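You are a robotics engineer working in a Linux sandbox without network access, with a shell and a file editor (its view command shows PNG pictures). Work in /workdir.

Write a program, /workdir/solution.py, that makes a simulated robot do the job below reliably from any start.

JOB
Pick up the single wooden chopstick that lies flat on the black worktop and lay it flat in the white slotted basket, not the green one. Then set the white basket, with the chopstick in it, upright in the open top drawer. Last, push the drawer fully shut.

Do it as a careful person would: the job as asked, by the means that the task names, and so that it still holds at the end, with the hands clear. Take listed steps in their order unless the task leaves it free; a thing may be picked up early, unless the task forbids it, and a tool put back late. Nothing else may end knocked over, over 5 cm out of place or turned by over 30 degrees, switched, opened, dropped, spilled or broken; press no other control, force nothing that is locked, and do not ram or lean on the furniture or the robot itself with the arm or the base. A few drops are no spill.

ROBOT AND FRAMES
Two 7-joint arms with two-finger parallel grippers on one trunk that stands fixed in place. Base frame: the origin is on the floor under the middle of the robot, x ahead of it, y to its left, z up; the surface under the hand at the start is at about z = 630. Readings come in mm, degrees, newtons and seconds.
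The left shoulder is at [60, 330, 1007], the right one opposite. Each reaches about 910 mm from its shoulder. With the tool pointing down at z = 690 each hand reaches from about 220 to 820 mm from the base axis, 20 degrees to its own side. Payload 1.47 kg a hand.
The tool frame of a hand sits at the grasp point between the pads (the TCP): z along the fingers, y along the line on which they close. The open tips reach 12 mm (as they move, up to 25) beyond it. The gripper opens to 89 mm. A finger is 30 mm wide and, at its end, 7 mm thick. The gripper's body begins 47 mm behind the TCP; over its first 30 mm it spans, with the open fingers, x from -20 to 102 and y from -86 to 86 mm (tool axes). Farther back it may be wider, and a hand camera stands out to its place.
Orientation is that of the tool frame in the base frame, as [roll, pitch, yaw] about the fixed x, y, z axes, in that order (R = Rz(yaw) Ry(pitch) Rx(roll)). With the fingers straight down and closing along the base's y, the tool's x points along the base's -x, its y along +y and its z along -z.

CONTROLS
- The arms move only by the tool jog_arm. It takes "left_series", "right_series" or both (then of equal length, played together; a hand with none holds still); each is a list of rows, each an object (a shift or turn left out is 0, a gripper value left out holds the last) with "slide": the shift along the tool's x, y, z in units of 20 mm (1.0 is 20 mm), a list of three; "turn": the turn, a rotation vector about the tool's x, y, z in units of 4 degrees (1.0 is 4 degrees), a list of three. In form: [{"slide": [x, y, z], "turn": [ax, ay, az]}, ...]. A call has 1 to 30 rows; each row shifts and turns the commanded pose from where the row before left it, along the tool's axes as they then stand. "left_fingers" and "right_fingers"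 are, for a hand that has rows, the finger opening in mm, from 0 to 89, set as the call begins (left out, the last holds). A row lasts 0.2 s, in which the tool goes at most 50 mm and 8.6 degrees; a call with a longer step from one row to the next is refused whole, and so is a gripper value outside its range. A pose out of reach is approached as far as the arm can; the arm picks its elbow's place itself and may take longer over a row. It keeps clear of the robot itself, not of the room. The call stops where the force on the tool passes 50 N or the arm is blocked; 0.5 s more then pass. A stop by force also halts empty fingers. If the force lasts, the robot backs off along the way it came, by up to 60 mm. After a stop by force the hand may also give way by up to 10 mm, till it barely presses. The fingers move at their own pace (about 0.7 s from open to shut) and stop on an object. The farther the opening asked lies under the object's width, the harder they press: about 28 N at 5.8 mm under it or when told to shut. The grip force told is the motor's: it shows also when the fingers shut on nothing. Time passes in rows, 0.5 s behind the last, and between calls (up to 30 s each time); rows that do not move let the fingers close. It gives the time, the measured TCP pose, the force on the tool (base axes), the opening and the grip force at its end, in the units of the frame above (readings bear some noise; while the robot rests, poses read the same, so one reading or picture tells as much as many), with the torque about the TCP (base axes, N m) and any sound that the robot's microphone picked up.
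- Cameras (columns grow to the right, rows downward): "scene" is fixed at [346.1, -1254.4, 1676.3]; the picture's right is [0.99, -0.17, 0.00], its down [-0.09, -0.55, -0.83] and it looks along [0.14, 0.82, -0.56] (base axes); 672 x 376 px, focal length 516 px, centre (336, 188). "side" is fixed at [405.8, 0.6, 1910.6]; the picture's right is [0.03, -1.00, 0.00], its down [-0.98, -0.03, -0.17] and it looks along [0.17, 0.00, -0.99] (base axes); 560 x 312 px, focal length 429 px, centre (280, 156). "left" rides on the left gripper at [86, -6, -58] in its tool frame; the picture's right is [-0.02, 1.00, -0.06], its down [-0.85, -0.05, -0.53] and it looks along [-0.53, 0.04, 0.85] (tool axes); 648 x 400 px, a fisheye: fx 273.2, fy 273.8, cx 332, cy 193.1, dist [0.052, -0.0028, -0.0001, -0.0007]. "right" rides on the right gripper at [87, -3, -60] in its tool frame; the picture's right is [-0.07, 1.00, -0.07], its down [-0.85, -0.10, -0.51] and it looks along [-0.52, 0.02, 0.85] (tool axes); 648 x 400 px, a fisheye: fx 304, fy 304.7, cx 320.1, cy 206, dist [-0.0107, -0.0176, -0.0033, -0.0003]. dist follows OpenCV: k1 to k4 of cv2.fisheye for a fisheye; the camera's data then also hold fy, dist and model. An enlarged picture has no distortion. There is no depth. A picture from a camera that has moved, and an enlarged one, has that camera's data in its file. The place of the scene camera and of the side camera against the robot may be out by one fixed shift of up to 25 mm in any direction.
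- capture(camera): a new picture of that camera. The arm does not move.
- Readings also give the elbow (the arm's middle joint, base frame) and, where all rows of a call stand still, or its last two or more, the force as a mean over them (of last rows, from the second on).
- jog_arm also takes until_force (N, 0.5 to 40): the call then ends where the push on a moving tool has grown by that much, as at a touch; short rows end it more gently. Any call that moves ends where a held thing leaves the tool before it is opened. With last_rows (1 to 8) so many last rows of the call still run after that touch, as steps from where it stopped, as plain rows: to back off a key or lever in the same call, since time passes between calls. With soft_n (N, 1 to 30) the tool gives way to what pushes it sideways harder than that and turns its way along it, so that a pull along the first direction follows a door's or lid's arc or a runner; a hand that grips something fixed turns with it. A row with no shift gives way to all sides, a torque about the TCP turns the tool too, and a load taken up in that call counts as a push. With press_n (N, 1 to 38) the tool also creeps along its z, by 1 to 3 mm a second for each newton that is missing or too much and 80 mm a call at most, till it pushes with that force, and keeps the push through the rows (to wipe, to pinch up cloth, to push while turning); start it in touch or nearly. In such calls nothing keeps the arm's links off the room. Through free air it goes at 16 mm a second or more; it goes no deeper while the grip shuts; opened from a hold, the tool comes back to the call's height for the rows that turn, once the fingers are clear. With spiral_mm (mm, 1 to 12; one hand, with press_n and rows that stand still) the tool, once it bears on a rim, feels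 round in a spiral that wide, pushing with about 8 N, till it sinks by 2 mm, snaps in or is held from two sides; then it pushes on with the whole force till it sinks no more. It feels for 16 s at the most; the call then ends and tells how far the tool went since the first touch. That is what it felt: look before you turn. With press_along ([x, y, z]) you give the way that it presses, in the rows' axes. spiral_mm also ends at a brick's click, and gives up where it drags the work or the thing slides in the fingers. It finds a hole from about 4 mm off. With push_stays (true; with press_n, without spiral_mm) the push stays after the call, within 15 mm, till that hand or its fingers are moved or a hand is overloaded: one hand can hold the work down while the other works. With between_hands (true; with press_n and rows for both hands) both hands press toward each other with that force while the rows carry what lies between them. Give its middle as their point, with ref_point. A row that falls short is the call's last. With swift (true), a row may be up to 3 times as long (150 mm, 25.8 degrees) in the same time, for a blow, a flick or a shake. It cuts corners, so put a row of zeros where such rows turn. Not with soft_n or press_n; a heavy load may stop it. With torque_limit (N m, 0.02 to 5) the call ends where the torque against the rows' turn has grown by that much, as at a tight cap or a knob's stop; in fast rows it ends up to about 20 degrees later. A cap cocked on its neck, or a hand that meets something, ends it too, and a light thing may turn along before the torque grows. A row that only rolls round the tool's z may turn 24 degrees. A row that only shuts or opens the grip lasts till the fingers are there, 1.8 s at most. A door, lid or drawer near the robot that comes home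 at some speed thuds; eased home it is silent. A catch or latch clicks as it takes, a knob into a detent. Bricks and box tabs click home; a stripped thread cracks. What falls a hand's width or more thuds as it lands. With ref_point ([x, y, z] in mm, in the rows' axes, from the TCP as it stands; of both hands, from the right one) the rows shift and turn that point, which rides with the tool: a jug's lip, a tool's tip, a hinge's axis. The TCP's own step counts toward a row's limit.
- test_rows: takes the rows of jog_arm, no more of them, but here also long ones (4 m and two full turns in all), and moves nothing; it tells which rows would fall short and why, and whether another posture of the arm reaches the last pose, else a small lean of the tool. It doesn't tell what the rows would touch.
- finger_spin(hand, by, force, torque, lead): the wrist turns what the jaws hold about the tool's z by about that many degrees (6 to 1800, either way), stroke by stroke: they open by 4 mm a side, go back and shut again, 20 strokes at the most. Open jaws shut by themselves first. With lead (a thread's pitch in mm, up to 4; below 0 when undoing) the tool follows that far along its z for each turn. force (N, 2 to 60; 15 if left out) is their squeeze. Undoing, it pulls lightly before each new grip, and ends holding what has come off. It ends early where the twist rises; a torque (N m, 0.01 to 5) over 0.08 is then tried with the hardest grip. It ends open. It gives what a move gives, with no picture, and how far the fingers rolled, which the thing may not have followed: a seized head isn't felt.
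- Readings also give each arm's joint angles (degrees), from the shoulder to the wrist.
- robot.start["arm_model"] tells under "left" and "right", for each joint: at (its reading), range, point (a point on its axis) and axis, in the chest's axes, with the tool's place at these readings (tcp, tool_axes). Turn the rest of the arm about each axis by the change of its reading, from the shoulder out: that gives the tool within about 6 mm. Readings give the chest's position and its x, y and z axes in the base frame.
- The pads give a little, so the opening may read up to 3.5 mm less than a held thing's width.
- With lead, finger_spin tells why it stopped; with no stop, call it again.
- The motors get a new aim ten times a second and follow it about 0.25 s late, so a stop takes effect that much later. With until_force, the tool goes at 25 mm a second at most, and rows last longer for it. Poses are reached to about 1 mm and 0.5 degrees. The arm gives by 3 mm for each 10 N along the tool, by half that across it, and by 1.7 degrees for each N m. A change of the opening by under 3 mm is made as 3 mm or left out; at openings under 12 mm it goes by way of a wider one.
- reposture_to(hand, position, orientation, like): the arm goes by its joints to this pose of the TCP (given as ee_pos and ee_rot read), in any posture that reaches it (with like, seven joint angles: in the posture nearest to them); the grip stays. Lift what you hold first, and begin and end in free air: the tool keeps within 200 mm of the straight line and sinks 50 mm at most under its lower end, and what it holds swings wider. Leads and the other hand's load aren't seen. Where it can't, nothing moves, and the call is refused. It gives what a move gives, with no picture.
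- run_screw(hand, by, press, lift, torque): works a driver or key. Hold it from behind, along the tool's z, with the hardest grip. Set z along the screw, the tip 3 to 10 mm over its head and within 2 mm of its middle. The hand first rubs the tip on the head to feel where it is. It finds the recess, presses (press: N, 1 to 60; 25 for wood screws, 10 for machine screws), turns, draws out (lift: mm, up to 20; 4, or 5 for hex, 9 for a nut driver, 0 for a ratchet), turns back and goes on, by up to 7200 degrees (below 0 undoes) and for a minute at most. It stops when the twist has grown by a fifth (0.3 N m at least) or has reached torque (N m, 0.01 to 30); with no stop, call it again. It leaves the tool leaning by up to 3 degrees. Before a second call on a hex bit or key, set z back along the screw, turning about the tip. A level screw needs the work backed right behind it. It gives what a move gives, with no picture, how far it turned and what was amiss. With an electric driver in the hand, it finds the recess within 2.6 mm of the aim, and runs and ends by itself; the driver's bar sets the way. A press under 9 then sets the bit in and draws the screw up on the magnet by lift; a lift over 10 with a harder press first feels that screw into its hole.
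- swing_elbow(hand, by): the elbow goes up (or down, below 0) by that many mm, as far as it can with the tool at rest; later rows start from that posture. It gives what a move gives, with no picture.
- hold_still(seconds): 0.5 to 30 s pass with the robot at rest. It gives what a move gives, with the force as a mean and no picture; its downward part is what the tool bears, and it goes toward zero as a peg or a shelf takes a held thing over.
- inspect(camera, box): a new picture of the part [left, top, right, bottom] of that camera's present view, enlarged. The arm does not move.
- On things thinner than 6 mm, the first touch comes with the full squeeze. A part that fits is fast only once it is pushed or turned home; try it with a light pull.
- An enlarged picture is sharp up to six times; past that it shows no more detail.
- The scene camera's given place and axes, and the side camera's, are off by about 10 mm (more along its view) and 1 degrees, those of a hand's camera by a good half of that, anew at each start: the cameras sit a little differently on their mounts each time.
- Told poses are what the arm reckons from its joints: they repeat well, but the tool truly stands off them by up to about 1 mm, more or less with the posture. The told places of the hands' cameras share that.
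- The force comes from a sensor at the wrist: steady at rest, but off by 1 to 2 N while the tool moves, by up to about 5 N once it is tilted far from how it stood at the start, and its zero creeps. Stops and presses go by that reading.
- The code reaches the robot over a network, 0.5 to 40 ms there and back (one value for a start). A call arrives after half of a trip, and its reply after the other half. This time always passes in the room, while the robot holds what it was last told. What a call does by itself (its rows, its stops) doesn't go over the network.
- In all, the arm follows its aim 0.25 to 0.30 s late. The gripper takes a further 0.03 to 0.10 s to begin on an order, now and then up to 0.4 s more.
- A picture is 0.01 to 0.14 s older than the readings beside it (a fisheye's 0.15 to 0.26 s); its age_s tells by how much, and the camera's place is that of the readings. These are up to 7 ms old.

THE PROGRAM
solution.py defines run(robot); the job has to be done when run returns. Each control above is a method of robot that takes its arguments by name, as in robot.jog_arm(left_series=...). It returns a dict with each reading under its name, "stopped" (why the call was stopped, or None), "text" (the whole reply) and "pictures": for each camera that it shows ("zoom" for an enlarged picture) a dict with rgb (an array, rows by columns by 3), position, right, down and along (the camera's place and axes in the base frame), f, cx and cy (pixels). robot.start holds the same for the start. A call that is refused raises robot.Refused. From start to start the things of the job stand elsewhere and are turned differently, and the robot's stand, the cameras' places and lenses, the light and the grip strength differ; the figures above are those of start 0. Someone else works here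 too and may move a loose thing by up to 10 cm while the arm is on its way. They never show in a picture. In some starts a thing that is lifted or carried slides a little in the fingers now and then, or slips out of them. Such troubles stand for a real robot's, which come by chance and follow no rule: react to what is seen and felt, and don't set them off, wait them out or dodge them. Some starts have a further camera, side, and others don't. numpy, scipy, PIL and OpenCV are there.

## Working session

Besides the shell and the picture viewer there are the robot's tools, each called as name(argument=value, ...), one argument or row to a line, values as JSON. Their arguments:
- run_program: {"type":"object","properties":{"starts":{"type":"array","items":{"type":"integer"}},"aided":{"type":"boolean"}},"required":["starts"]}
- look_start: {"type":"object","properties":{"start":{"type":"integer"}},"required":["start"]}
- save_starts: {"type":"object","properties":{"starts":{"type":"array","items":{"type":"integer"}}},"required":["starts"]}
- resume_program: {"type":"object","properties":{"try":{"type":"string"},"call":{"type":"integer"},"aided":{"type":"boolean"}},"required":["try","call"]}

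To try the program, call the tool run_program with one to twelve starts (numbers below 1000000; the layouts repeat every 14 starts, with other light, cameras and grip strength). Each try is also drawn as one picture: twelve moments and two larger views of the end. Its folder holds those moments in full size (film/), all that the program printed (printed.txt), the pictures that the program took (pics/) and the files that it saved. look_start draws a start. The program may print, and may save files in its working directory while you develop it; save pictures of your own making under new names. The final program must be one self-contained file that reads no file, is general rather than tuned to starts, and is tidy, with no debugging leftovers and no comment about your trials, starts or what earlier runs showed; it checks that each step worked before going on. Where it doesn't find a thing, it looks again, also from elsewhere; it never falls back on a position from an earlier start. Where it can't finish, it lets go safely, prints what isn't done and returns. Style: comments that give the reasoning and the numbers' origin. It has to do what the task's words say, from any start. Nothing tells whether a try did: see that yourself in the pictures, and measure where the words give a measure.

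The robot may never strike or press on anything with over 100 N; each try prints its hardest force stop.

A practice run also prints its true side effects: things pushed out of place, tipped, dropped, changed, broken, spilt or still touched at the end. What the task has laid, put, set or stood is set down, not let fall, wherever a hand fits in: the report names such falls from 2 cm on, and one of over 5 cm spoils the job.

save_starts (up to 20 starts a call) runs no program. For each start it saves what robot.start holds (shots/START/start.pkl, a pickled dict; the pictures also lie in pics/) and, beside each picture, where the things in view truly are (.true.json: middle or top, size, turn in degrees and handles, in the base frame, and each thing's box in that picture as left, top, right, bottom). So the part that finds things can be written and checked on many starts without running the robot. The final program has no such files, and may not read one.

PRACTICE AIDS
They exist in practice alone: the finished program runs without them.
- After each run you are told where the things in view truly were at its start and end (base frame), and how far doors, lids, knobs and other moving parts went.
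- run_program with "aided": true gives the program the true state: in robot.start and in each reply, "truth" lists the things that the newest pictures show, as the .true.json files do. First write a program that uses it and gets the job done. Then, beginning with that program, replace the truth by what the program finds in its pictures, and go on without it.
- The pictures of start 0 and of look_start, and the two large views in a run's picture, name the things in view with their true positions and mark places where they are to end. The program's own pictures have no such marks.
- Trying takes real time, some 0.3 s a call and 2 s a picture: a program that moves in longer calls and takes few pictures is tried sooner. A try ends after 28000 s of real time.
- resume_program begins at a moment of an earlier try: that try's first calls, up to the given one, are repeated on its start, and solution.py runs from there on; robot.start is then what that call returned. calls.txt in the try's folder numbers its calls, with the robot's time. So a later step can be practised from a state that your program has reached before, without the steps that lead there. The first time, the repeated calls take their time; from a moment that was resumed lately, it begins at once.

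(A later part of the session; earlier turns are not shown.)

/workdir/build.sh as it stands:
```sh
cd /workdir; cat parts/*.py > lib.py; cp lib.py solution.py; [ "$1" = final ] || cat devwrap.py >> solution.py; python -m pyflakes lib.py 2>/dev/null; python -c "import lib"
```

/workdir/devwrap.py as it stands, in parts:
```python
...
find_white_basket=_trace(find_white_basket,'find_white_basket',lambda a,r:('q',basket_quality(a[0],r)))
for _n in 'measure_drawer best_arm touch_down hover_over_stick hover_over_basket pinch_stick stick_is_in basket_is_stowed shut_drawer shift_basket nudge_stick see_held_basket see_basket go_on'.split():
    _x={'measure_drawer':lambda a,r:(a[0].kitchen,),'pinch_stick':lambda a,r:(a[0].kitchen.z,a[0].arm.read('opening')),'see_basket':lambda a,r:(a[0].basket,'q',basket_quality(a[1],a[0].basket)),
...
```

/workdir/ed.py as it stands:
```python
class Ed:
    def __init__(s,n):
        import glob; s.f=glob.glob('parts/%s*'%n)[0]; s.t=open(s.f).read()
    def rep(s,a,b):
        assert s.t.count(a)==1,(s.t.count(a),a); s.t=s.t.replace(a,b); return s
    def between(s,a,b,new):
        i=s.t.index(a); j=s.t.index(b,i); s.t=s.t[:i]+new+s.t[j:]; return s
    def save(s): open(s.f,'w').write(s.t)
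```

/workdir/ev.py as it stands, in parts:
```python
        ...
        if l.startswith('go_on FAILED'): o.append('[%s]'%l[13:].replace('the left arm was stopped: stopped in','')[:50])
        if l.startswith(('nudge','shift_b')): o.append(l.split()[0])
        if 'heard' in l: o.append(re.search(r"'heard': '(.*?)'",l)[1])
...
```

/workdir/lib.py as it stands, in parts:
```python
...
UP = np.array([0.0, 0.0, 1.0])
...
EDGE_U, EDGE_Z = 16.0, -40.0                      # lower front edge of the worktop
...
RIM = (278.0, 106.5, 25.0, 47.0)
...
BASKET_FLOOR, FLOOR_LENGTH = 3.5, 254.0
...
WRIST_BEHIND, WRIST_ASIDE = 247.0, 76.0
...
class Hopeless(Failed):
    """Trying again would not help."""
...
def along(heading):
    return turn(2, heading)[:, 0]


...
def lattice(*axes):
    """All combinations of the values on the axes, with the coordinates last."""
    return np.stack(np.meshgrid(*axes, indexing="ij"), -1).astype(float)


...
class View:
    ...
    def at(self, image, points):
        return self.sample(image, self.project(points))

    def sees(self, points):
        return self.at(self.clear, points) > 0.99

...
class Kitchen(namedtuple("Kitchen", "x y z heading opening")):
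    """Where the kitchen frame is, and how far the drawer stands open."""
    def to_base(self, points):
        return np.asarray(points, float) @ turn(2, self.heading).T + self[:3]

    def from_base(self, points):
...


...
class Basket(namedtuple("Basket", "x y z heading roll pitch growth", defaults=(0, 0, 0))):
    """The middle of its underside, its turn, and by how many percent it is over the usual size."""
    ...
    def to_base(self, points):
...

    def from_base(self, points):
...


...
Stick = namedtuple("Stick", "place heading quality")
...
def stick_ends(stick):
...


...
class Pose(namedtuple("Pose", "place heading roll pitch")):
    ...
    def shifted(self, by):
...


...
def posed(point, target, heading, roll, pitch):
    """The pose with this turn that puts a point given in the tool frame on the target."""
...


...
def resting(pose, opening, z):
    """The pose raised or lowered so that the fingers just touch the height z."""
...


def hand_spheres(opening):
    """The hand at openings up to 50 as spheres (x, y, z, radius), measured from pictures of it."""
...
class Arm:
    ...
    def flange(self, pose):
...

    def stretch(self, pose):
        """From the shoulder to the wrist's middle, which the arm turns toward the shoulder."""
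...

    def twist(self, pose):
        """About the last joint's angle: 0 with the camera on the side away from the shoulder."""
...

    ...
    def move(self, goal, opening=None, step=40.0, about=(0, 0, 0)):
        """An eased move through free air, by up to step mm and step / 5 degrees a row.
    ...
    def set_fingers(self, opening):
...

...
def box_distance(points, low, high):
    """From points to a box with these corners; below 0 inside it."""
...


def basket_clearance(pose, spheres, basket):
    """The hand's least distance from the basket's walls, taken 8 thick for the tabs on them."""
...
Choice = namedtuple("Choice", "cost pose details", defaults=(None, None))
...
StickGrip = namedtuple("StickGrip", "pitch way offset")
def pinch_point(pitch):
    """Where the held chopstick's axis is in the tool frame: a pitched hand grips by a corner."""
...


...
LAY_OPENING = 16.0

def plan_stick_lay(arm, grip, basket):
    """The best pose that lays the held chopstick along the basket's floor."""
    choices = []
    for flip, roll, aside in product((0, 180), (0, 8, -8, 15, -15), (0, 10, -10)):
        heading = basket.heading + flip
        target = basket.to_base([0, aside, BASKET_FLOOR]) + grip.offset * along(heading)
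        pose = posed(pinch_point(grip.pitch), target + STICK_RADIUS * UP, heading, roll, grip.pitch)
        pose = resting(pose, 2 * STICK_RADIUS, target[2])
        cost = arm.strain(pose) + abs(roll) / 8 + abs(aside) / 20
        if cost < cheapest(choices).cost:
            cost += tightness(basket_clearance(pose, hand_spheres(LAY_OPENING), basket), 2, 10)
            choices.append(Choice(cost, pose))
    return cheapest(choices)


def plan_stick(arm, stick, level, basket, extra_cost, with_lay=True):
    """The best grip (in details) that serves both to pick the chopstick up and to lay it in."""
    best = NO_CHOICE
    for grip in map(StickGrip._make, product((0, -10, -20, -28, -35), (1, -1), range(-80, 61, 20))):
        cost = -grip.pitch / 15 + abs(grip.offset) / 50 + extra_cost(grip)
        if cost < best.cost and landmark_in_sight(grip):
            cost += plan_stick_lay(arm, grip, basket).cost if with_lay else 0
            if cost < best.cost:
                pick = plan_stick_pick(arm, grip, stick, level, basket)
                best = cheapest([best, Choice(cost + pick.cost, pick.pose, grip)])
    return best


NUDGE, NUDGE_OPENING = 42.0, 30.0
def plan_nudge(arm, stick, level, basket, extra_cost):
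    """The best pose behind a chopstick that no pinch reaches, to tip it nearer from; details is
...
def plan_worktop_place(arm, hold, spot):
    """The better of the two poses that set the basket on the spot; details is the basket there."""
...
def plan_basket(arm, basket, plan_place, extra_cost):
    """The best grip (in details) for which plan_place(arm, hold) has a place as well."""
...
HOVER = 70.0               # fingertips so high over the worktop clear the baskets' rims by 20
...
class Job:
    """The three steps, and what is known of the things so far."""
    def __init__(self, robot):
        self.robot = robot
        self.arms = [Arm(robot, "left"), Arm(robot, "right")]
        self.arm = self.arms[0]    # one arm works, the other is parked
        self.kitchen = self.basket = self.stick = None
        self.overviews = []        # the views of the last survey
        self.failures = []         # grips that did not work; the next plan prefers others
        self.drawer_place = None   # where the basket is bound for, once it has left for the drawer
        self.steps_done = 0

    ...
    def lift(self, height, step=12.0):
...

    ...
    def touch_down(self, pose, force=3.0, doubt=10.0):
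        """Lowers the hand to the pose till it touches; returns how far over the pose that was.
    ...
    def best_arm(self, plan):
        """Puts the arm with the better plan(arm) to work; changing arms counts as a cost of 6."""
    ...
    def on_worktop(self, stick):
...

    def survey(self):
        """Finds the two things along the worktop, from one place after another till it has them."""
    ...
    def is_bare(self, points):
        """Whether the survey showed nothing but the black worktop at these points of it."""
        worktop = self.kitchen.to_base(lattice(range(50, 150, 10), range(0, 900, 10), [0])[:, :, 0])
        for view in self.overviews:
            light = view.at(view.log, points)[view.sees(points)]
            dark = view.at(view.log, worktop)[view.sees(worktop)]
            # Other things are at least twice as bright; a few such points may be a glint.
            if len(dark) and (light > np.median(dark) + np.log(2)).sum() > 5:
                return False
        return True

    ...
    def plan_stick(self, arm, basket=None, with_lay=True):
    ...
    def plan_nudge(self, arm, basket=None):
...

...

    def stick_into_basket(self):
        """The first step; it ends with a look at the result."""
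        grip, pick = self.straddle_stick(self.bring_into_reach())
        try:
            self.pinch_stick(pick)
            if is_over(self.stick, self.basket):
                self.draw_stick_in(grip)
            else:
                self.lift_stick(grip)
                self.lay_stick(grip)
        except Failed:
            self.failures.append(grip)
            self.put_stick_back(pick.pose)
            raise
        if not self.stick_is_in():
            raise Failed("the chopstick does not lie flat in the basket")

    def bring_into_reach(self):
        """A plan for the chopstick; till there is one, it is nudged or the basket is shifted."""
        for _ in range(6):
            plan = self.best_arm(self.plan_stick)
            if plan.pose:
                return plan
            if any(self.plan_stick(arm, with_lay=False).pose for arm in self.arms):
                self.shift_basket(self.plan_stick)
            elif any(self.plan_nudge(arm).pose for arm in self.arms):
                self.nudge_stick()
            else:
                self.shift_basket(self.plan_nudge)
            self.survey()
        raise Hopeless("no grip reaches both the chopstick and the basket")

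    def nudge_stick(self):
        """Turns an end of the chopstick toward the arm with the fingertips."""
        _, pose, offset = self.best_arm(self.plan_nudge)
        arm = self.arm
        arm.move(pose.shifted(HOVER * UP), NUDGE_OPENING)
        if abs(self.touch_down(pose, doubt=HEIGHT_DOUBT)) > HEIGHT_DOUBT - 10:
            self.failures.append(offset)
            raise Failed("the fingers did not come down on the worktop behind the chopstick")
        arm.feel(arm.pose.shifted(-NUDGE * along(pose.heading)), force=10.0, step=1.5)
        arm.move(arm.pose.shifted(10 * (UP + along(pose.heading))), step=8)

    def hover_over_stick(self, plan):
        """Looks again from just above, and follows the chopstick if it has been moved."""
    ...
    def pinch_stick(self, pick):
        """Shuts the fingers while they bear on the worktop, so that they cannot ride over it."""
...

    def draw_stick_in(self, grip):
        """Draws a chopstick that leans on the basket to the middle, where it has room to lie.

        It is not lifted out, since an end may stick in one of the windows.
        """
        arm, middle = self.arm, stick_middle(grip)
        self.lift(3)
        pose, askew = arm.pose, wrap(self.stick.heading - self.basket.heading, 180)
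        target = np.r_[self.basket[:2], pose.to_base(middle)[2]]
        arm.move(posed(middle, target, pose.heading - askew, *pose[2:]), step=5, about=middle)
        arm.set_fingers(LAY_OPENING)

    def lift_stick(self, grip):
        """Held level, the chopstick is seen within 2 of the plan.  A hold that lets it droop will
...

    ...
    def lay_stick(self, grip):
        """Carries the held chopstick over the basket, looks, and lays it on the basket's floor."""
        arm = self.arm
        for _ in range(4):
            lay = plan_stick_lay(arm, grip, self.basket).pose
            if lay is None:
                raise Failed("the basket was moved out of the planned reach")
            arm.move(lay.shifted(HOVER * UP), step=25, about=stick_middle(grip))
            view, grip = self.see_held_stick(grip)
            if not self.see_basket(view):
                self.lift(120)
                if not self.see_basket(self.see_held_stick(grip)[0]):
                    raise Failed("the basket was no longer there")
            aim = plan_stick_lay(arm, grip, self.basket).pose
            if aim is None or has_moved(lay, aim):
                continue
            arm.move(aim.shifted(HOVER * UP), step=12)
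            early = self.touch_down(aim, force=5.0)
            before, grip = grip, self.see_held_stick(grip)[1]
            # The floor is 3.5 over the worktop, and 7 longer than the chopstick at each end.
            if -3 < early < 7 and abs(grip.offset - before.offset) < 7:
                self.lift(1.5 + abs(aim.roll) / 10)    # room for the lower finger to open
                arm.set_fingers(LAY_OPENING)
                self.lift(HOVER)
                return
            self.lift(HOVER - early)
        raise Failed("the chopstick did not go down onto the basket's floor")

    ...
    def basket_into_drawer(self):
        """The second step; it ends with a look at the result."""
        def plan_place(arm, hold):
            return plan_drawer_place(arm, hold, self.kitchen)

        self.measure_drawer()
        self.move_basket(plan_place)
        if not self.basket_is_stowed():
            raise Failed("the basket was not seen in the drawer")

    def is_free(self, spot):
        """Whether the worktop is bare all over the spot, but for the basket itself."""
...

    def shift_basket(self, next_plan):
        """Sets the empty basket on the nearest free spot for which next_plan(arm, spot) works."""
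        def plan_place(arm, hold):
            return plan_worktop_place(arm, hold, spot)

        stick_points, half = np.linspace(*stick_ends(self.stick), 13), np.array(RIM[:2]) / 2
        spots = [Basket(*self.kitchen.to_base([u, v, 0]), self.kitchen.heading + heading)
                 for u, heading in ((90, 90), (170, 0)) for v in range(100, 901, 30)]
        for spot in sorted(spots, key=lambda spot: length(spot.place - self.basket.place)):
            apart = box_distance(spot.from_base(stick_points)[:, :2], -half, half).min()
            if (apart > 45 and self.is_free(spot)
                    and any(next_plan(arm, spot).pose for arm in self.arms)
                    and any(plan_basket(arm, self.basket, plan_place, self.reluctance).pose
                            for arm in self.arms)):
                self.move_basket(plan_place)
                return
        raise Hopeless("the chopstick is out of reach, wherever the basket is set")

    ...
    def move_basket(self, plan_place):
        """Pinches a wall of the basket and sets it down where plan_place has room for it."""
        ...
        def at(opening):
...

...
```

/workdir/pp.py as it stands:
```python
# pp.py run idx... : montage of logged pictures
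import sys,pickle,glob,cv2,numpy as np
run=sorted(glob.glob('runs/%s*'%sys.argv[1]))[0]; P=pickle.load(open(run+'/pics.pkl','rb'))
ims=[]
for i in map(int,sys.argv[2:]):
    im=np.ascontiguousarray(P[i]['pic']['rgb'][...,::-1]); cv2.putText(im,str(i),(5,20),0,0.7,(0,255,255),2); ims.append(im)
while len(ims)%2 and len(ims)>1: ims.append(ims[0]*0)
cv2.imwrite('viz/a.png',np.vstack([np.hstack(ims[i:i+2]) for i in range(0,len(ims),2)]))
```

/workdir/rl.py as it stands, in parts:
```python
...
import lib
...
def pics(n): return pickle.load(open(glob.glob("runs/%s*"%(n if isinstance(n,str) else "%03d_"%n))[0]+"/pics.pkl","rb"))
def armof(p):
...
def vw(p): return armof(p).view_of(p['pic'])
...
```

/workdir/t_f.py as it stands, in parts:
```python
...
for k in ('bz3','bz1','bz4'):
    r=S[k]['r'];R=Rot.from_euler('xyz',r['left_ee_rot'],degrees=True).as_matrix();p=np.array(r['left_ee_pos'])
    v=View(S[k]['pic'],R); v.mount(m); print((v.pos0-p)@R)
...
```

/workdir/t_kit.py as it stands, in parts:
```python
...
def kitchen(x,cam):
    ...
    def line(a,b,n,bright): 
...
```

View /workdir/viz/a.png

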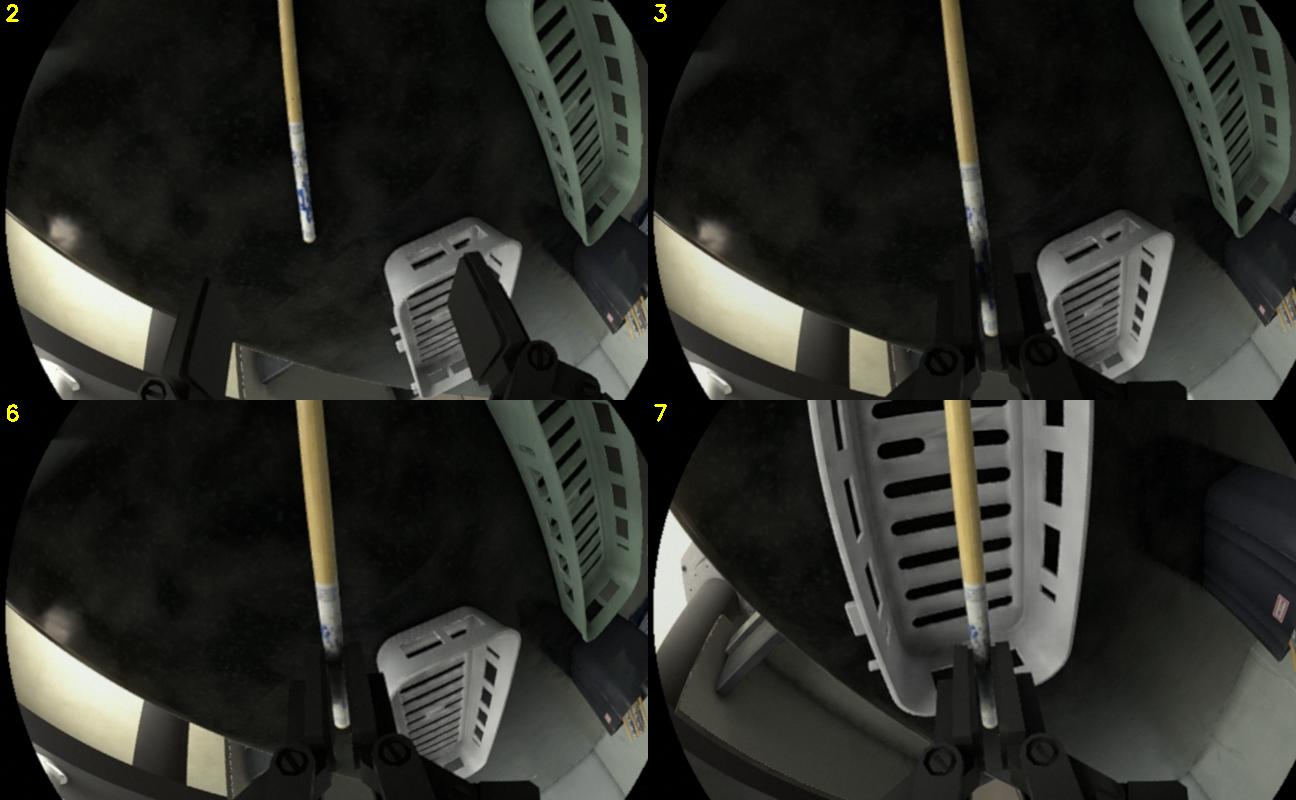

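```bash
cd /workdir && cat > t24.py <<'E'
from rl import *
P=pics('035_start3022'); p=P[4]
L=armof(p); R=armof(p); R.side=-1; R.shoulder=np.array([60,-330,1007.])
B=Basket(771.2,30.7,851.2,66.2); S=Stick(np.array([828.2,314.2,854.7]),73.6,1)
for grip in (StickGrip(0,1,-80),StickGrip(0,-1,0),StickGrip(-10,-1,0),StickGrip(-20,-1,0)):
  print(grip)
  for flip in (0,180):
    for roll in (15,22,30,38):
      row=[]
      for aside in (-20,-10,0,10,20):
        heading=B.heading+flip; r=-roll if flip==0 else roll
        target=B.to_base([0,aside,BASKET_FLOOR])+grip.offset*along(heading)
        pose=resting(posed(pinch_point(grip.pitch),target+3.5*UP,heading,r,grip.pitch),7,target[2])
        row.append('%4.0f/%4.1f'%(L.stretch(pose),basket_clearance(pose,hand_spheres(16),B)))
      print('  ',flip,roll,*row,'tw %.0f'%L.twist(pose))
job=Job.__new__(Job); job.arms=[L,R]; job.arm=L; job.kitchen=Kitchen(*p['kitchen']); job.basket=B; job.stick=S; job.overviews=[vw(p)]; job.failures=[StickGrip(0,1,-80)]
print([job.plan_stick(a,with_lay=False) for a in job.arms]); print([job.plan_nudge(a) for a in job.arms])
pts,half=np.linspace(*stick_ends(S),13),np.array(RIM[:2])/2
for u,h in ((90,90),(170,0)):
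  for v in range(100,901,30):
    spot=Basket(*job.kitchen.to_base([u,v,0]),job.kitchen.heading+h)
    print(u,v,spot.place,round(box_distance(spot.from_base(pts)[:,:2],-half,half).min()),job.is_free(spot),'%.1f'%job.plan_stick(L,spot).cost,'%.1f'%plan_basket(L,B,lambda a,hh:plan_worktop_place(a,hh,spot),job.reluctance).cost)
E
python t24.py; python pp.py 035_start3022 4
```

```text
StickGrip(pitch=0, way=1, offset=-80)
   0 15  658/ 4.5  648/ 3.6  639/ 3.5  629/-5.5  619/-5.7 tw 96
   0 22  628/-3.8  618/-2.8  608/-1.6  598/-8.0  588/-5.3 tw 96
   0 30  597/-8.0  587/ 0.9  577/-7.2  567/-6.8  557/-7.0 tw 97
   0 38  570/-6.9  560/-2.1  550/-8.0  540/-3.7  530/-7.0 tw 98
   180 15  661/ 4.5  651/ 3.6  641/ 3.5  632/-5.5  622/-5.7 tw -98
   180 22  631/-3.8  621/-2.8  611/-1.6  601/-8.0  592/-5.3 tw -98
   180 30  600/-8.0  590/ 0.9  580/-7.2  570/-6.8  560/-7.0 tw -99
   180 38  573/-6.9  563/-2.1  553/-8.0  543/-3.7  533/-7.0 tw -100
StickGrip(pitch=0, way=-1, offset=0)
   0 15  655/ 4.5  645/ 3.6  636/ 3.5  626/-5.5  616/-5.7 tw 89
   0 22  625/-3.8  615/-2.8  605/-1.6  595/-8.0  585/-5.3 tw 89
   0 30  593/-8.0  584/ 0.9  574/-7.2  564/-6.8  554/-7.0 tw 89
   0 38  567/-6.9  557/-2.1  547/-8.0  537/-3.7  527/-7.0 tw 89
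   180 15  655/ 4.5  645/ 3.6  636/ 3.5  626/-5.5  616/-5.7 tw -91
   180 22  625/-3.8  615/-2.8  605/-1.6  595/-8.0  585/-5.3 tw -91
   180 30  593/-8.0  584/ 0.9  574/-7.2  564/-6.8  554/-7.0 tw -91
   180 38  567/-6.9  557/-2.1  547/-8.0  537/-3.7  527/-7.0 tw -91
StickGrip(pitch=-10, way=-1, offset=0)
   0 15  656/ 5.0  646/ 3.9  636/ 3.9  627/-4.9  617/-5.2 tw 93
   0 22  626/-3.5  616/-2.8  606/-1.9  596/-8.0  587/-5.3 tw 95
   0 30  595/-8.0  585/ 0.2  575/-7.4  565/-7.4  555/-7.0 tw 97
   0 38  568/-9.0  558/-2.4  548/-8.0  538/-4.2  528/-7.0 tw 99
   180 15  658/ 5.0  648/ 3.9  638/ 3.9  628/-4.9  618/-5.2 tw -95
   180 22  628/-3.5  618/-2.8  608/-1.9  598/-8.0  588/-5.3 tw -97
   180 30  596/-8.0  586/ 0.2  576/-7.4  567/-7.4  557/-7.0 tw -99
   180 38  569/-9.0  559/-2.4  550/-8.0  540/-4.2  530/-7.0 tw -102
StickGrip(pitch=-20, way=-1, offset=0)
   0 15  660/ 3.7  650/ 2.2  641/ 4.0  631/-5.4  621/-6.3 tw 98
   0 22  631/-5.1  621/-4.7  612/-1.9  602/-8.0  592/-5.5 tw 101
   0 30  601/-8.0  591/-2.7  581/-7.6  571/-8.0  561/-7.0 tw 105
   0 38  575/-12.0  565/-4.4  555/-8.0  545/-4.8  535/-7.0 tw 109
   180 15  663/ 3.7  653/ 2.2  644/ 4.0  634/-5.4  624/-6.3 tw -100
   180 22  634/-5.1  624/-4.7  615/-1.9  605/-8.0  595/-5.5 tw -103
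   180 30  604/-8.0  594/-2.7  584/-7.6  574/-8.0  564/-7.0 tw -107
   180 38  578/-12.0  568/-4.4  558/-8.0  548/-4.8  538/-7.0 tw -112
[Choice(cost=np.float64(5.636918905434701), pose=Pose(place=array([801.8, 239.7, 881.4]), heading=73.6, roll=np.float64(-11.0), pitch=-10), details=StickGrip(pitch=-10, way=1, offset=-80)), Choice(cost=inf, pose=None, details=None)]
[Choice(cost=np.float64(39.854583903174), pose=Pose(place=array([822. , 222.2, 880. ]), heading=np.float64(-16.40000000000001), roll=0, pitch=-25), details=-90), Choice(cost=inf, pose=None, details=None)]
90 100 [ 689.1 -205.8  851.2] 271 False 9.3 4.5
90 130 [ 689.  -175.8  851.2] 241 False 8.1 3.7
90 160 [ 688.8 -145.8  851.2] 212 False 7.2 3.1
90 190 [ 688.7 -115.8  851.2] 183 False 6.6 2.1
90 220 [688.6 -85.8 851.2] 155 False 6.2 1.7
90 250 [688.4 -55.8 851.2] 127 False 6.1 1.2
90 280 [688.3 -25.8 851.2] 101 False 5.6 1.1
90 310 [688.2   4.2 851.2] 77 False 5.6 1.1
90 340 [688.   34.2 851.2] 59 False 5.6 1.1
90 370 [687.9  64.2 851.2] 54 False 5.6 1.1
90 400 [687.8  94.2 851.2] 54 False 6.0 1.1
90 430 [687.6 124.2 851.2] 54 False 7.3 1.0
90 460 [687.5 154.2 851.2] 54 False 7.3 1.0
90 490 [687.3 184.2 851.2] 54 False 7.3 1.0
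90 520 [687.2 214.2 851.2] 54 False 7.3 1.0
90 550 [687.1 244.2 851.2] 54 False 7.3 0.9
90 580 [686.9 274.2 851.2] 54 False 7.3 0.9
90 610 [686.8 304.2 851.2] 54 False 7.3 0.9
90 640 [686.7 334.2 851.2] 54 False 7.3 0.9
90 670 [686.5 364.2 851.2] 60 False 7.3 0.9
90 700 [686.4 394.2 851.2] 68 False 6.1 0.9
90 730 [686.3 424.2 851.2] 77 False 5.6 0.9
90 760 [686.1 454.2 851.2] 85 False 5.6 1.0
90 790 [686.  484.2 851.2] 94 False 5.6 1.0
90 820 [685.9 514.2 851.2] 102 False 5.6 1.0
90 850 [685.7 544.2 851.2] 111 False 5.6 1.0
90 880 [685.6 574.2 851.2] 120 False 5.6 1.0
170 100 [ 769.1 -205.4  851.2] 351 False 13.7 6.4
170 130 [ 769.  -175.4  851.2] 321 False 9.4 5.7
170 160 [ 768.8 -145.4  851.2] 291 False 8.0 5.3
170 190 [ 768.7 -115.4  851.2] 261 False 6.8 4.5
170 220 [768.6 -85.4 851.2] 231 False 6.6 4.1
170 250 [768.4 -55.4 851.2] 201 False 6.1 3.7
170 280 [768.3 -25.4 851.2] 171 False 6.1 3.1
170 310 [768.2   4.6 851.2] 141 False 5.6 3.1
170 340 [768.   34.6 851.2] 111 False 5.6 2.9
170 370 [767.9  64.6 851.2] 81 False 5.6 2.8
170 400 [767.8  94.6 851.2] 51 False 5.6 2.6
170 430 [767.6 124.6 851.2] 21 False 5.6 2.2
170 460 [767.5 154.5 851.2] -9 False 7.3 2.3
170 490 [767.3 184.5 851.2] -39 False 7.3 2.3
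170 520 [767.2 214.5 851.2] -50 False 9.9 2.3
170 550 [767.1 244.5 851.2] -46 False 5.6 2.3
170 580 [766.9 274.5 851.2] -52 False inf 2.3
170 610 [766.8 304.5 851.2] -44 False inf 2.4
170 640 [766.7 334.5 851.2] -52 False 5.6 2.4
170 670 [766.5 364.5 851.2] -46 False 5.6 2.4
170 700 [766.4 394.5 851.2] -49 False 5.6 2.5
170 730 [766.3 424.5 851.2] -43 False 5.6 2.5
170 760 [766.1 454.5 851.2] -28 False 5.6 2.4
170 790 [766.  484.5 851.2] 2 False 5.6 2.4
170 820 [765.9 514.5 851.2] 32 False 5.6 2.4
170 850 [765.7 544.5 851.2] 62 False 5.6 2.4
170 880 [765.6 574.5 851.2] 92 False 5.6 2.7
```

View /workdir/viz/a.png

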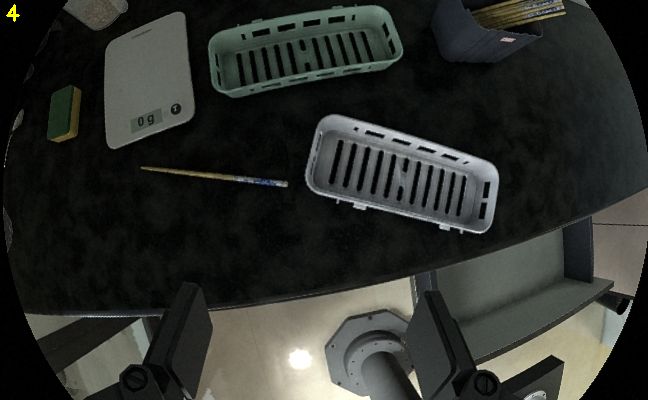

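```bash
cd /workdir && cat > t25.py <<'E'
from rl import *
ims=[]
for run in sys.argv[1:]:
    p=pics(run)[0]; v=vw(p); K=Kitchen(*p['kitchen'])
    w=K.to_base(lattice(range(50,150,10),range(0,900,10),[0])[:,:,0]); dark=np.median(v.at(v.log,w)[v.sees(w)])
    g=K.to_base(lattice(np.arange(500,-20,-2.),np.arange(1100,-100,-2.),[0])[:,:,0]); l=v.at(v.log,g)-dark; seen=v.sees(g)
    im=np.repeat(np.clip(80+l*100,0,255)[...,None],3,2).astype(np.uint8); im[(l>np.log(2))&seen,0]=0; im[~seen]=(80,0,0)
    cv2.putText(im,'%s dark %.0f'%(run,np.exp(dark)-12),(5,20),0,0.6,(0,0,255),2); cv2.line(im,(0,int(475/2)),(600,int(475/2)),(0,0,255)); ims.append(im)
cv2.imwrite('viz/a.png',np.vstack([np.hstack(ims[i:i+2]) for i in range(0,len(ims),2)]))
p=pics('035_start3022')[4]; v=vw(p); print(p['kitchen'],p['r']['left_ee_pos'],p['r']['left_opening'])
E
python t25.py 035_start3022 035_start733332 032_start2002 032_start2004 032_start2006 032_start2009
```

```text
(np.float64(599.5593952889853), np.float64(-306.21272840863094), np.float64(851.2247584970306), np.float64(0.25861458513994784), np.float64(261.41090482669)) [702.8, 184.4, 1155.9] 88.4
```

View /workdir/viz/a.png

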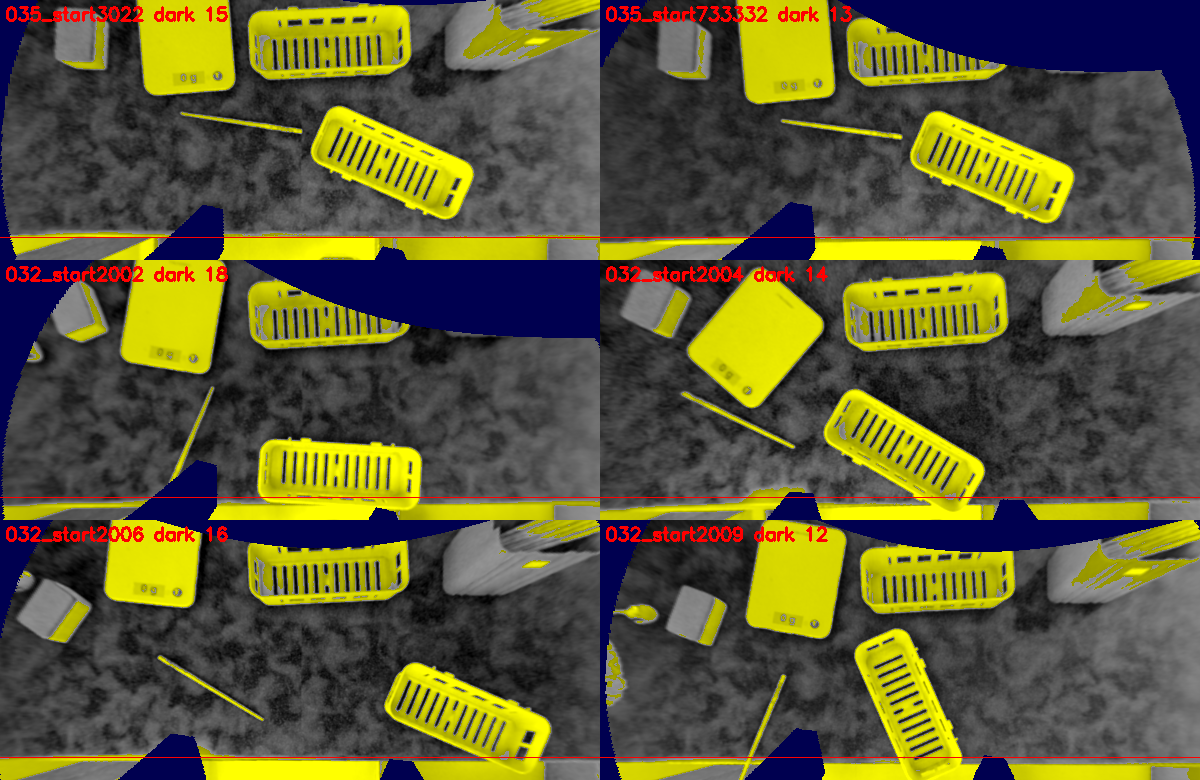

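```bash
cd /workdir && cat > t26.py <<'E'
from rl import *
P=pics('035_start3022'); p=P[4]
L=armof(p)
B=Basket(768,29,855,66.2)
for grip in (StickGrip(0,1,-80),):
    for roll in (12,15,16,17,18,19,20):
      row=[]
      for aside in (-15,-10,-5,0,3,5,10):
        heading=B.heading; r=-roll
        target=B.to_base([0,aside,BASKET_FLOOR])+grip.offset*along(heading)
        pose=resting(posed(pinch_point(grip.pitch),target+3.5*UP,heading,r,grip.pitch),7,target[2])
        sp=hand_spheres(16); c=[basket_clearance(pose,s[None],B) for s in sp]
        row.append('%4.0f/%4.1f(%d)'%(L.stretch(pose),min(c),sp[np.argmin(c)][2]))
      print('  ',roll,*row)
E
python t26.py
cat > e37.py <<'E'
from ed import Ed
Ed('50').rep('''def plan_stick_lay(arm, grip, basket):
    """The best pose that lays the held chopstick along the basket's floor."""
    choices = []
    for flip, roll, aside in product((0, 180), (0, 8, -8, 15, -15), (0, 10, -10)):
''','''def plan_stick_lay(arm, grip, basket, least=0.0):
    """The best pose that lays the held chopstick along the basket's floor, with the hand at least
    so far from its walls."""
    choices = []
    for flip, roll, aside in product((0, 180), (0, 8, -8, 15, -15, 18, -18), (0, 10, -10)):
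''').rep('''hand_spheres(LAY_OPENING), basket), 2, 10)''','''hand_spheres(LAY_OPENING), basket), least, 10)''').rep(
'''    """The best grip (in details) that serves both to pick the chopstick up and to lay it in."""
''','''    """The best grip (in details) that serves both to pick the chopstick up and to lay it in.

    The lay keeps 2 of room in reserve, which rolling turns into over 10 of reach if need be.
    """
''').rep('plan_stick_lay(arm, grip, basket).cost if','plan_stick_lay(arm, grip, basket, 2.0).cost if').save()
e=Ed('60')
e.rep('''        """Whether the survey showed nothing but the black worktop at these points of it."""
        worktop = self.kitchen.to_base(lattice(range(50, 150, 10), range(0, 900, 10), [0])[:, :, 0])
        for view in self.overviews:
            light = view.at(view.log, points)[view.sees(points)]
''','''        """Whether the survey showed nothing but the black worktop at these points of it.

        Its front 30 are left out: the edge shines, and the light floor shows beyond it.
        """
        worktop = self.kitchen.to_base(lattice(range(50, 150, 10), range(0, 900, 10), [0])[:, :, 0])
        inside = self.kitchen.from_base(points)[:, 0] > EDGE_U + 30
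        for view in self.overviews:
            light = view.at(view.log, points)[view.sees(points) & inside]
''')
e.rep('''            else:
                self.lift_stick(grip)
''','''            else:
                pick = self.regrip_upright(pick)
                self.lift_stick(grip)
''')
e.between('''            if any(self.plan_stick(arm, with_lay=False)''','''        arm = self.arm
        arm.move(pose.shifted(HOVER * UP), NUDGE''','''            can_pick = any(self.plan_stick(arm, with_lay=False).pose for arm in self.arms)
            if not (can_pick and self.shift_basket(self.plan_stick) or self.nudge_stick()
                    or self.shift_basket(self.plan_nudge)):
                break
            self.survey()
        raise Hopeless("no grip reaches both the chopstick and the basket")

    def nudge_stick(self):
        """Turns an end of the chopstick toward the arm with the fingertips; tells if it could."""
        _, pose, offset = self.best_arm(self.plan_nudge)
        if pose is None:
            return False
''')
e.rep('''        arm.move(arm.pose.shifted(10 * (UP + along(pose.heading))), step=8)
''','''        arm.move(arm.pose.shifted(10 * (UP + along(pose.heading))), step=8)
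        return True
''')
e.rep('''    def draw_stick_in(self, grip):
''','''    def regrip_upright(self, pick):
        """Trades a rolled grip for an upright one where there is room; returns the pick in force.

        A rolled hand has the chopstick by the last 2 of its fingers, half as deep as an upright
        one, and may lose it.  Swung upright about the wrist, it draws it up to 50 nearer.
        """
        arm, rolled = self.arm, pick.pose
        pose = posed([0, 0, -WRIST_BEHIND], arm.flange(rolled), rolled.heading, 0, rolled.pitch)
        upright = Choice(0, resting(pose, LAY_OPENING, self.kitchen.z), LAY_OPENING)
        drawn = self.stick._replace(place=self.stick.place + upright.pose.place - rolled.place)
        has_room = (self.on_worktop(drawn) and self.is_bare(np.linspace(*stick_ends(drawn), 60))
                    and basket_clearance(upright.pose, hand_spheres(LAY_OPENING), self.basket) > 2)
        if not (rolled.roll and has_room):
            return pick
        self.lift(5)
        arm.move(upright.pose.shifted(4 * UP), step=8)
        arm.set_fingers(LAY_OPENING)
        self.touch_down(upright.pose)
        self.pinch_stick(upright)
        return upright

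    def draw_stick_in(self, grip):
''')
e.rep('"the basket was moved out of the planned reach"','"the basket is out of reach with this grip"')
e.rep('''        """Sets the empty basket on the nearest free spot for which next_plan(arm, spot) works."""
''','''        """Sets the empty basket on the nearest free spot for which next_plan(arm, spot) works;
        tells if there was one."""
''')
e.rep('''                self.move_basket(plan_place)
                return
        raise Hopeless("the chopstick is out of reach, wherever the basket is set")
''','''                self.move_basket(plan_place)
                return True
        return False
''')
e.save()
E
python e37.py && sed -i 's/pinch_stick stick_is_in/pinch_stick regrip_upright stick_is_in/' devwrap.py && sed -i "s/if l.startswith(('nudge','shift_b')): o.append(l.split()\[0\])/if l.startswith(('nudge','shift_b')): o.append(l.split()[0]+l.split()[-1][0])\n        if l.startswith('regrip_upright -> Choice(0,'): o.append('regrip')/" ev.py && sh build.sh && python chk.py && python t24.py | tail -54 | awk '{print $1,$2,$(NF-2)}' | tr '\n' ';'
```

```text
   12  665/ 6.7(-44)  661/ 6.5(-44)  656/ 6.5(-44)  651/ 6.0(-28)  648/ 3.1(-28)  646/ 1.2(-28)  641/-2.9(-28)
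   15  652/ 3.6(-44)  647/ 3.6(-44)  642/ 3.8(-44)  637/ 3.5(-28)  634/ 0.5(-28)  632/-1.4(-28)  627/-5.5(-28)
   16  647/ 2.6(-44)  643/ 2.6(-44)  638/ 3.1(-44)  633/ 2.7(-28)  630/-0.3(-28)  628/-2.2(-28)  623/-6.3(-28)
   17  643/ 1.6(-44)  638/ 1.6(-44)  633/ 2.4(-44)  628/ 1.9(-28)  625/-1.1(-28)  623/-3.0(-28)  618/-6.9(-28)
   18  639/ 0.5(-44)  634/ 0.5(-44)  629/ 1.8(-44)  624/ 1.2(-28)  621/-1.8(-28)  619/-3.8(-28)  614/-7.5(-28)
   19  634/-0.5(-44)  629/-0.5(-44)  624/ 1.4(-44)  620/ 0.5(-28)  617/-2.5(-28)  615/-4.5(-28)  610/-8.0(-28)
   20  630/-1.6(-44)  625/-1.4(-44)  620/ 1.1(-44)  615/-0.2(-28)  612/-3.2(-28)  610/-5.2(-28)  605/-8.0(-28)
no doc __init__
no doc project
no doc __init__
no doc score
no doc jog
no doc look
no doc __init__
no doc plan_stick
[] 0 'n(STEPS[job.steps_done:])}.")\n'
't)\n\n\n# ' 'st\n\n\n# ' 'ne\n\n\n# ' 'e)\n\n\n# ' ' 5\n\n\n# ' '0)\n\n\n# ' 's)\n\n\n# ' 90 100 True;90 130 True;90 160 True;90 190 True;90 220 True;90 250 True;90 280 True;90 310 True;90 340 True;90 370 True;90 400 True;90 430 True;90 460 True;90 490 True;90 520 True;90 550 True;90 580 True;90 610 True;90 640 True;90 670 True;90 700 True;90 730 True;90 760 True;90 790 True;90 820 True;90 850 True;90 880 True;170 100 True;170 130 True;170 160 True;170 190 True;170 220 True;170 250 True;170 280 True;170 310 True;170 340 True;170 370 True;170 400 True;170 430 True;170 460 True;170 490 True;170 520 False;170 550 False;170 580 False;170 610 False;170 640 False;170 670 False;170 700 False;170 730 False;170 760 False;170 790 False;170 820 False;170 850 True;170 880 True;
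```

```bash
cd /workdir && python - <<'E'
from ed import Ed
Ed('50').rep('(0, 8, -8, 15, -15, 18, -18)','(0, 8, -8, 16, -16, 19, -19)').save()
E
sh build.sh && python -c "print([n%14 for n in (3022,733332,881245,265908,420012,560001,700006,840012)])"
```

```text
[12, 12, 1, 6, 12, 1, 6, 12]
```

run_program(
  starts=[3022,733332,881245,265908,420012,560001,840012],
  aided=true,
)

```text
start 3022: the program ran to its end; ended at 206 s after 92 calls; force stops 0; side effects: none; picture: runs/036_start3022/film.png
truly, at the start (base frame, mm): chopstick middle [850.0, 308.0, 855.0], turned 81.0 degrees; white basket top [768.0, 29.0, 855.0], turned 66.0 degrees; slotted basket middle [765.0, 31.0, 875.0], turned 66.0 degrees; top drawer inside top [603.0, -305.0, 631.0], turned -90.0 degrees; top drawer middle [593.0, -305.0, 665.0], slid to 261.6 (shut 0.0, open 420.0)
truly, at the end (base frame, mm): chopstick middle [812.0, -227.0, 638.0], turned 88.0 degrees; slotted basket middle [797.0, -230.0, 655.0], turned 90.0 degrees; top drawer middle [854.0, -307.0, 665.0], slid to -0.0 (shut 0.0, open 420.0)
truly, parts that move: top drawer slides from 0 (shut) to 420 (open) mm: 261.6 at the start, 0 to 261.6 on the way, -0 at the end; kitchen scale tare button slides from 0 (shut) to 2 (open) mm: -0 at the start, -0 to -0 on the way, -0 at the end; crockery cupboard door turns from 0 (shut) to 92 (open) degrees: 0 at the start, 0 to 0 on the way, 0 at the end; middle drawer slides from 0 (shut) to 420 (open) mm: 0 at the start, 0 to 0 on the way, 0 at the end
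Done: the chopstick is in the white basket, and that is in the shut drawer.

start 733332: the program ran to its end; ended at 209 s after 91 calls; force stops 0; side effects: none; picture: runs/036_start733332/film.png
truly, at the start (base frame, mm): chopstick middle [850.0, 308.0, 855.0], turned 81.0 degrees; white basket top [768.0, 29.0, 855.0], turned 66.0 degrees; slotted basket middle [765.0, 31.0, 875.0], turned 66.0 degrees; top drawer inside top [603.0, -305.0, 631.0], turned -90.0 degrees; top drawer middle [593.0, -305.0, 665.0], slid to 261.6 (shut 0.0, open 420.0)
truly, at the end (base frame, mm): chopstick middle [809.0, -228.0, 638.0], turned 89.0 degrees; slotted basket middle [795.0, -229.0, 655.0], turned 90.0 degrees; top drawer middle [854.0, -307.0, 665.0], slid to -0.0 (shut 0.0, open 420.0)
truly, parts that move: top drawer slides from 0 (shut) to 420 (open) mm: 261.6 at the start, 0 to 261.6 on the way, -0 at the end; kitchen scale tare button slides from 0 (shut) to 2 (open) mm: -0 at the start, -0 to -0 on the way, -0 at the end; crockery cupboard door turns from 0 (shut) to 92 (open) degrees: 0 at the start, 0 to 0 on the way, 0 at the end
Done: the chopstick is in the white basket, and that is in the shut drawer.

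start 881245: the program ran to its end; ended at 181 s after 82 calls; force stops 0; side effects: none; picture: runs/036_start881245/film.png
truly, at the start (base frame, mm): chopstick middle [803.0, 350.0, 845.0], turned 89.0 degrees; white basket top [731.0, 93.0, 845.0], turned -171.0 degrees; slotted basket middle [732.0, 89.0, 865.0], turned -171.0 degrees; top drawer inside top [586.0, -288.0, 621.0], turned -92.0 degrees; top drawer middle [575.0, -288.0, 655.0], slid to 280.0 (shut 0.0, open 420.0)
truly, at the end (base frame, mm): chopstick middle [819.0, -302.0, 629.0], turned -91.0 degrees; slotted basket middle [807.0, -298.0, 645.0], turned 89.0 degrees; top drawer middle [855.0, -297.0, 655.0], slid to -0.0 (shut 0.0, open 420.0)
truly, parts that move: top drawer slides from 0 (shut) to 420 (open) mm: 280 at the start, 0 to 280 on the way, -0 at the end; kitchen scale tare button slides from 0 (shut) to 2 (open) mm: -0 at the start, -0 to -0 on the way, -0 at the end; crockery cupboard door turns from 0 (shut) to 92 (open) degrees: 0 at the start, 0 to 0 on the way, 0 at the end; middle drawer slides from 0 (shut) to 420 (open) mm: 0 at the start, 0 to 0 on the way, 0 at the end
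Done: the chopstick is in the white basket, and that is in the shut drawer.

start 265908: the program ran to its end; ended at 178 s after 83 calls; force stops 0; side effects: none; picture: runs/036_start265908/film.png
truly, at the start (base frame, mm): chopstick middle [754.0, 427.0, 851.0], turned -82.0 degrees; white basket top [792.0, 22.0, 851.0], turned 176.0 degrees; slotted basket middle [791.0, 19.0, 871.0], turned 176.0 degrees; top drawer inside top [646.0, -249.0, 627.0], turned -88.0 degrees; top drawer middle [635.0, -249.0, 661.0], slid to 280.0 (shut 0.0, open 420.0)
truly, at the end (base frame, mm): chopstick middle [818.0, -164.0, 634.0], turned -88.0 degrees; slotted basket middle [793.0, -165.0, 651.0], turned 92.0 degrees; top drawer middle [915.0, -239.0, 661.0], slid to -0.0 (shut 0.0, open 420.0)
truly, parts that move: top drawer slides from 0 (shut) to 420 (open) mm: 280 at the start, 0 to 280 on the way, -0 at the end; kitchen scale tare button slides from 0 (shut) to 2 (open) mm: -0 at the start, -0 to -0 on the way, -0 at the end; middle drawer slides from 0 (shut) to 420 (open) mm: 0 at the start, 0 to 0 on the way, 0 at the end
Done: the chopstick is in the white basket, and that is in the shut drawer.

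start 420012: the program ran to its end; ended at 213 s after 92 calls; force stops 0; side effects: none; picture: runs/036_start420012/film.png
truly, at the start (base frame, mm): chopstick middle [850.0, 308.0, 855.0], turned 81.0 degrees; white basket top [768.0, 29.0, 855.0], turned 66.0 degrees; slotted basket middle [765.0, 31.0, 875.0], turned 66.0 degrees; top drawer inside top [603.0, -305.0, 631.0], turned -90.0 degrees; top drawer middle [593.0, -305.0, 665.0], slid to 261.6 (shut 0.0, open 420.0)
truly, at the end (base frame, mm): chopstick middle [801.0, -226.0, 638.0], turned 87.0 degrees; slotted basket middle [792.0, -228.0, 655.0], turned 90.0 degrees; top drawer middle [854.0, -307.0, 665.0], slid to -0.0 (shut 0.0, open 420.0)
truly, parts that move: top drawer slides from 0 (shut) to 420 (open) mm: 261.6 at the start, 0 to 261.6 on the way, -0 at the end; kitchen scale tare button slides from 0 (shut) to 2 (open) mm: -0 at the start, -0 to -0 on the way, -0 at the end; crockery cupboard door turns from 0 (shut) to 92 (open) degrees: 0 at the start, 0 to 0 on the way, 0 at the end
Done: the chopstick is in the white basket, and that is in the shut drawer.

start 560001: the program ran to its end; ended at 186 s after 82 calls; force stops 0; side effects: none; picture: runs/036_start560001/film.png
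truly, at the start (base frame, mm): chopstick middle [803.0, 350.0, 845.0], turned 89.0 degrees; white basket top [731.0, 93.0, 845.0], turned -171.0 degrees; slotted basket middle [732.0, 89.0, 865.0], turned -171.0 degrees; top drawer inside top [586.0, -288.0, 621.0], turned -92.0 degrees; top drawer middle [575.0, -288.0, 655.0], slid to 280.0 (shut 0.0, open 420.0)
truly, at the end (base frame, mm): chopstick middle [816.0, -297.0, 629.0], turned -92.0 degrees; slotted basket middle [801.0, -295.0, 645.0], turned 87.0 degrees; top drawer middle [855.0, -297.0, 655.0], slid to -0.0 (shut 0.0, open 420.0)
truly, parts that move: top drawer slides from 0 (shut) to 420 (open) mm: 280 at the start, 0 to 280 on the way, -0 at the end; kitchen scale tare button slides from 0 (shut) to 2 (open) mm: -0 at the start, -0 to -0 on the way, -0 at the end; crockery cupboard door turns from 0 (shut) to 92 (open) degrees: 0 at the start, 0 to 0 on the way, 0 at the end; middle drawer slides from 0 (shut) to 420 (open) mm: 0 at the start, 0 to 0 on the way, 0 at the end
Done: the chopstick is in the white basket, and that is in the shut drawer.

start 840012: the program ran to its end; ended at 213 s after 92 calls; force stops 0; side effects: none; picture: runs/036_start840012/film.png
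truly, at the start (base frame, mm): chopstick middle [850.0, 308.0, 855.0], turned 81.0 degrees; white basket top [768.0, 29.0, 855.0], turned 66.0 degrees; slotted basket middle [765.0, 31.0, 875.0], turned 66.0 degrees; top drawer inside top [603.0, -305.0, 631.0], turned -90.0 degrees; top drawer middle [593.0, -305.0, 665.0], slid to 261.6 (shut 0.0, open 420.0)
truly, at the end (base frame, mm): chopstick middle [805.0, -229.0, 638.0], turned 88.0 degrees; slotted basket middle [790.0, -232.0, 655.0], turned 89.0 degrees; top drawer middle [854.0, -307.0, 665.0], slid to -0.0 (shut 0.0, open 420.0)
truly, parts that move: top drawer slides from 0 (shut) to 420 (open) mm: 261.6 at the start, 0 to 261.6 on the way, -0 at the end; kitchen scale tare button slides from 0 (shut) to 2 (open) mm: -0 at the start, -0 to -0 on the way, -0 at the end; crockery cupboard door turns from 0 (shut) to 92 (open) degrees: 0 at the start, 0 to 0 on the way, 0 at the end
Done: the chopstick is in the white basket, and that is in the shut drawer.
```

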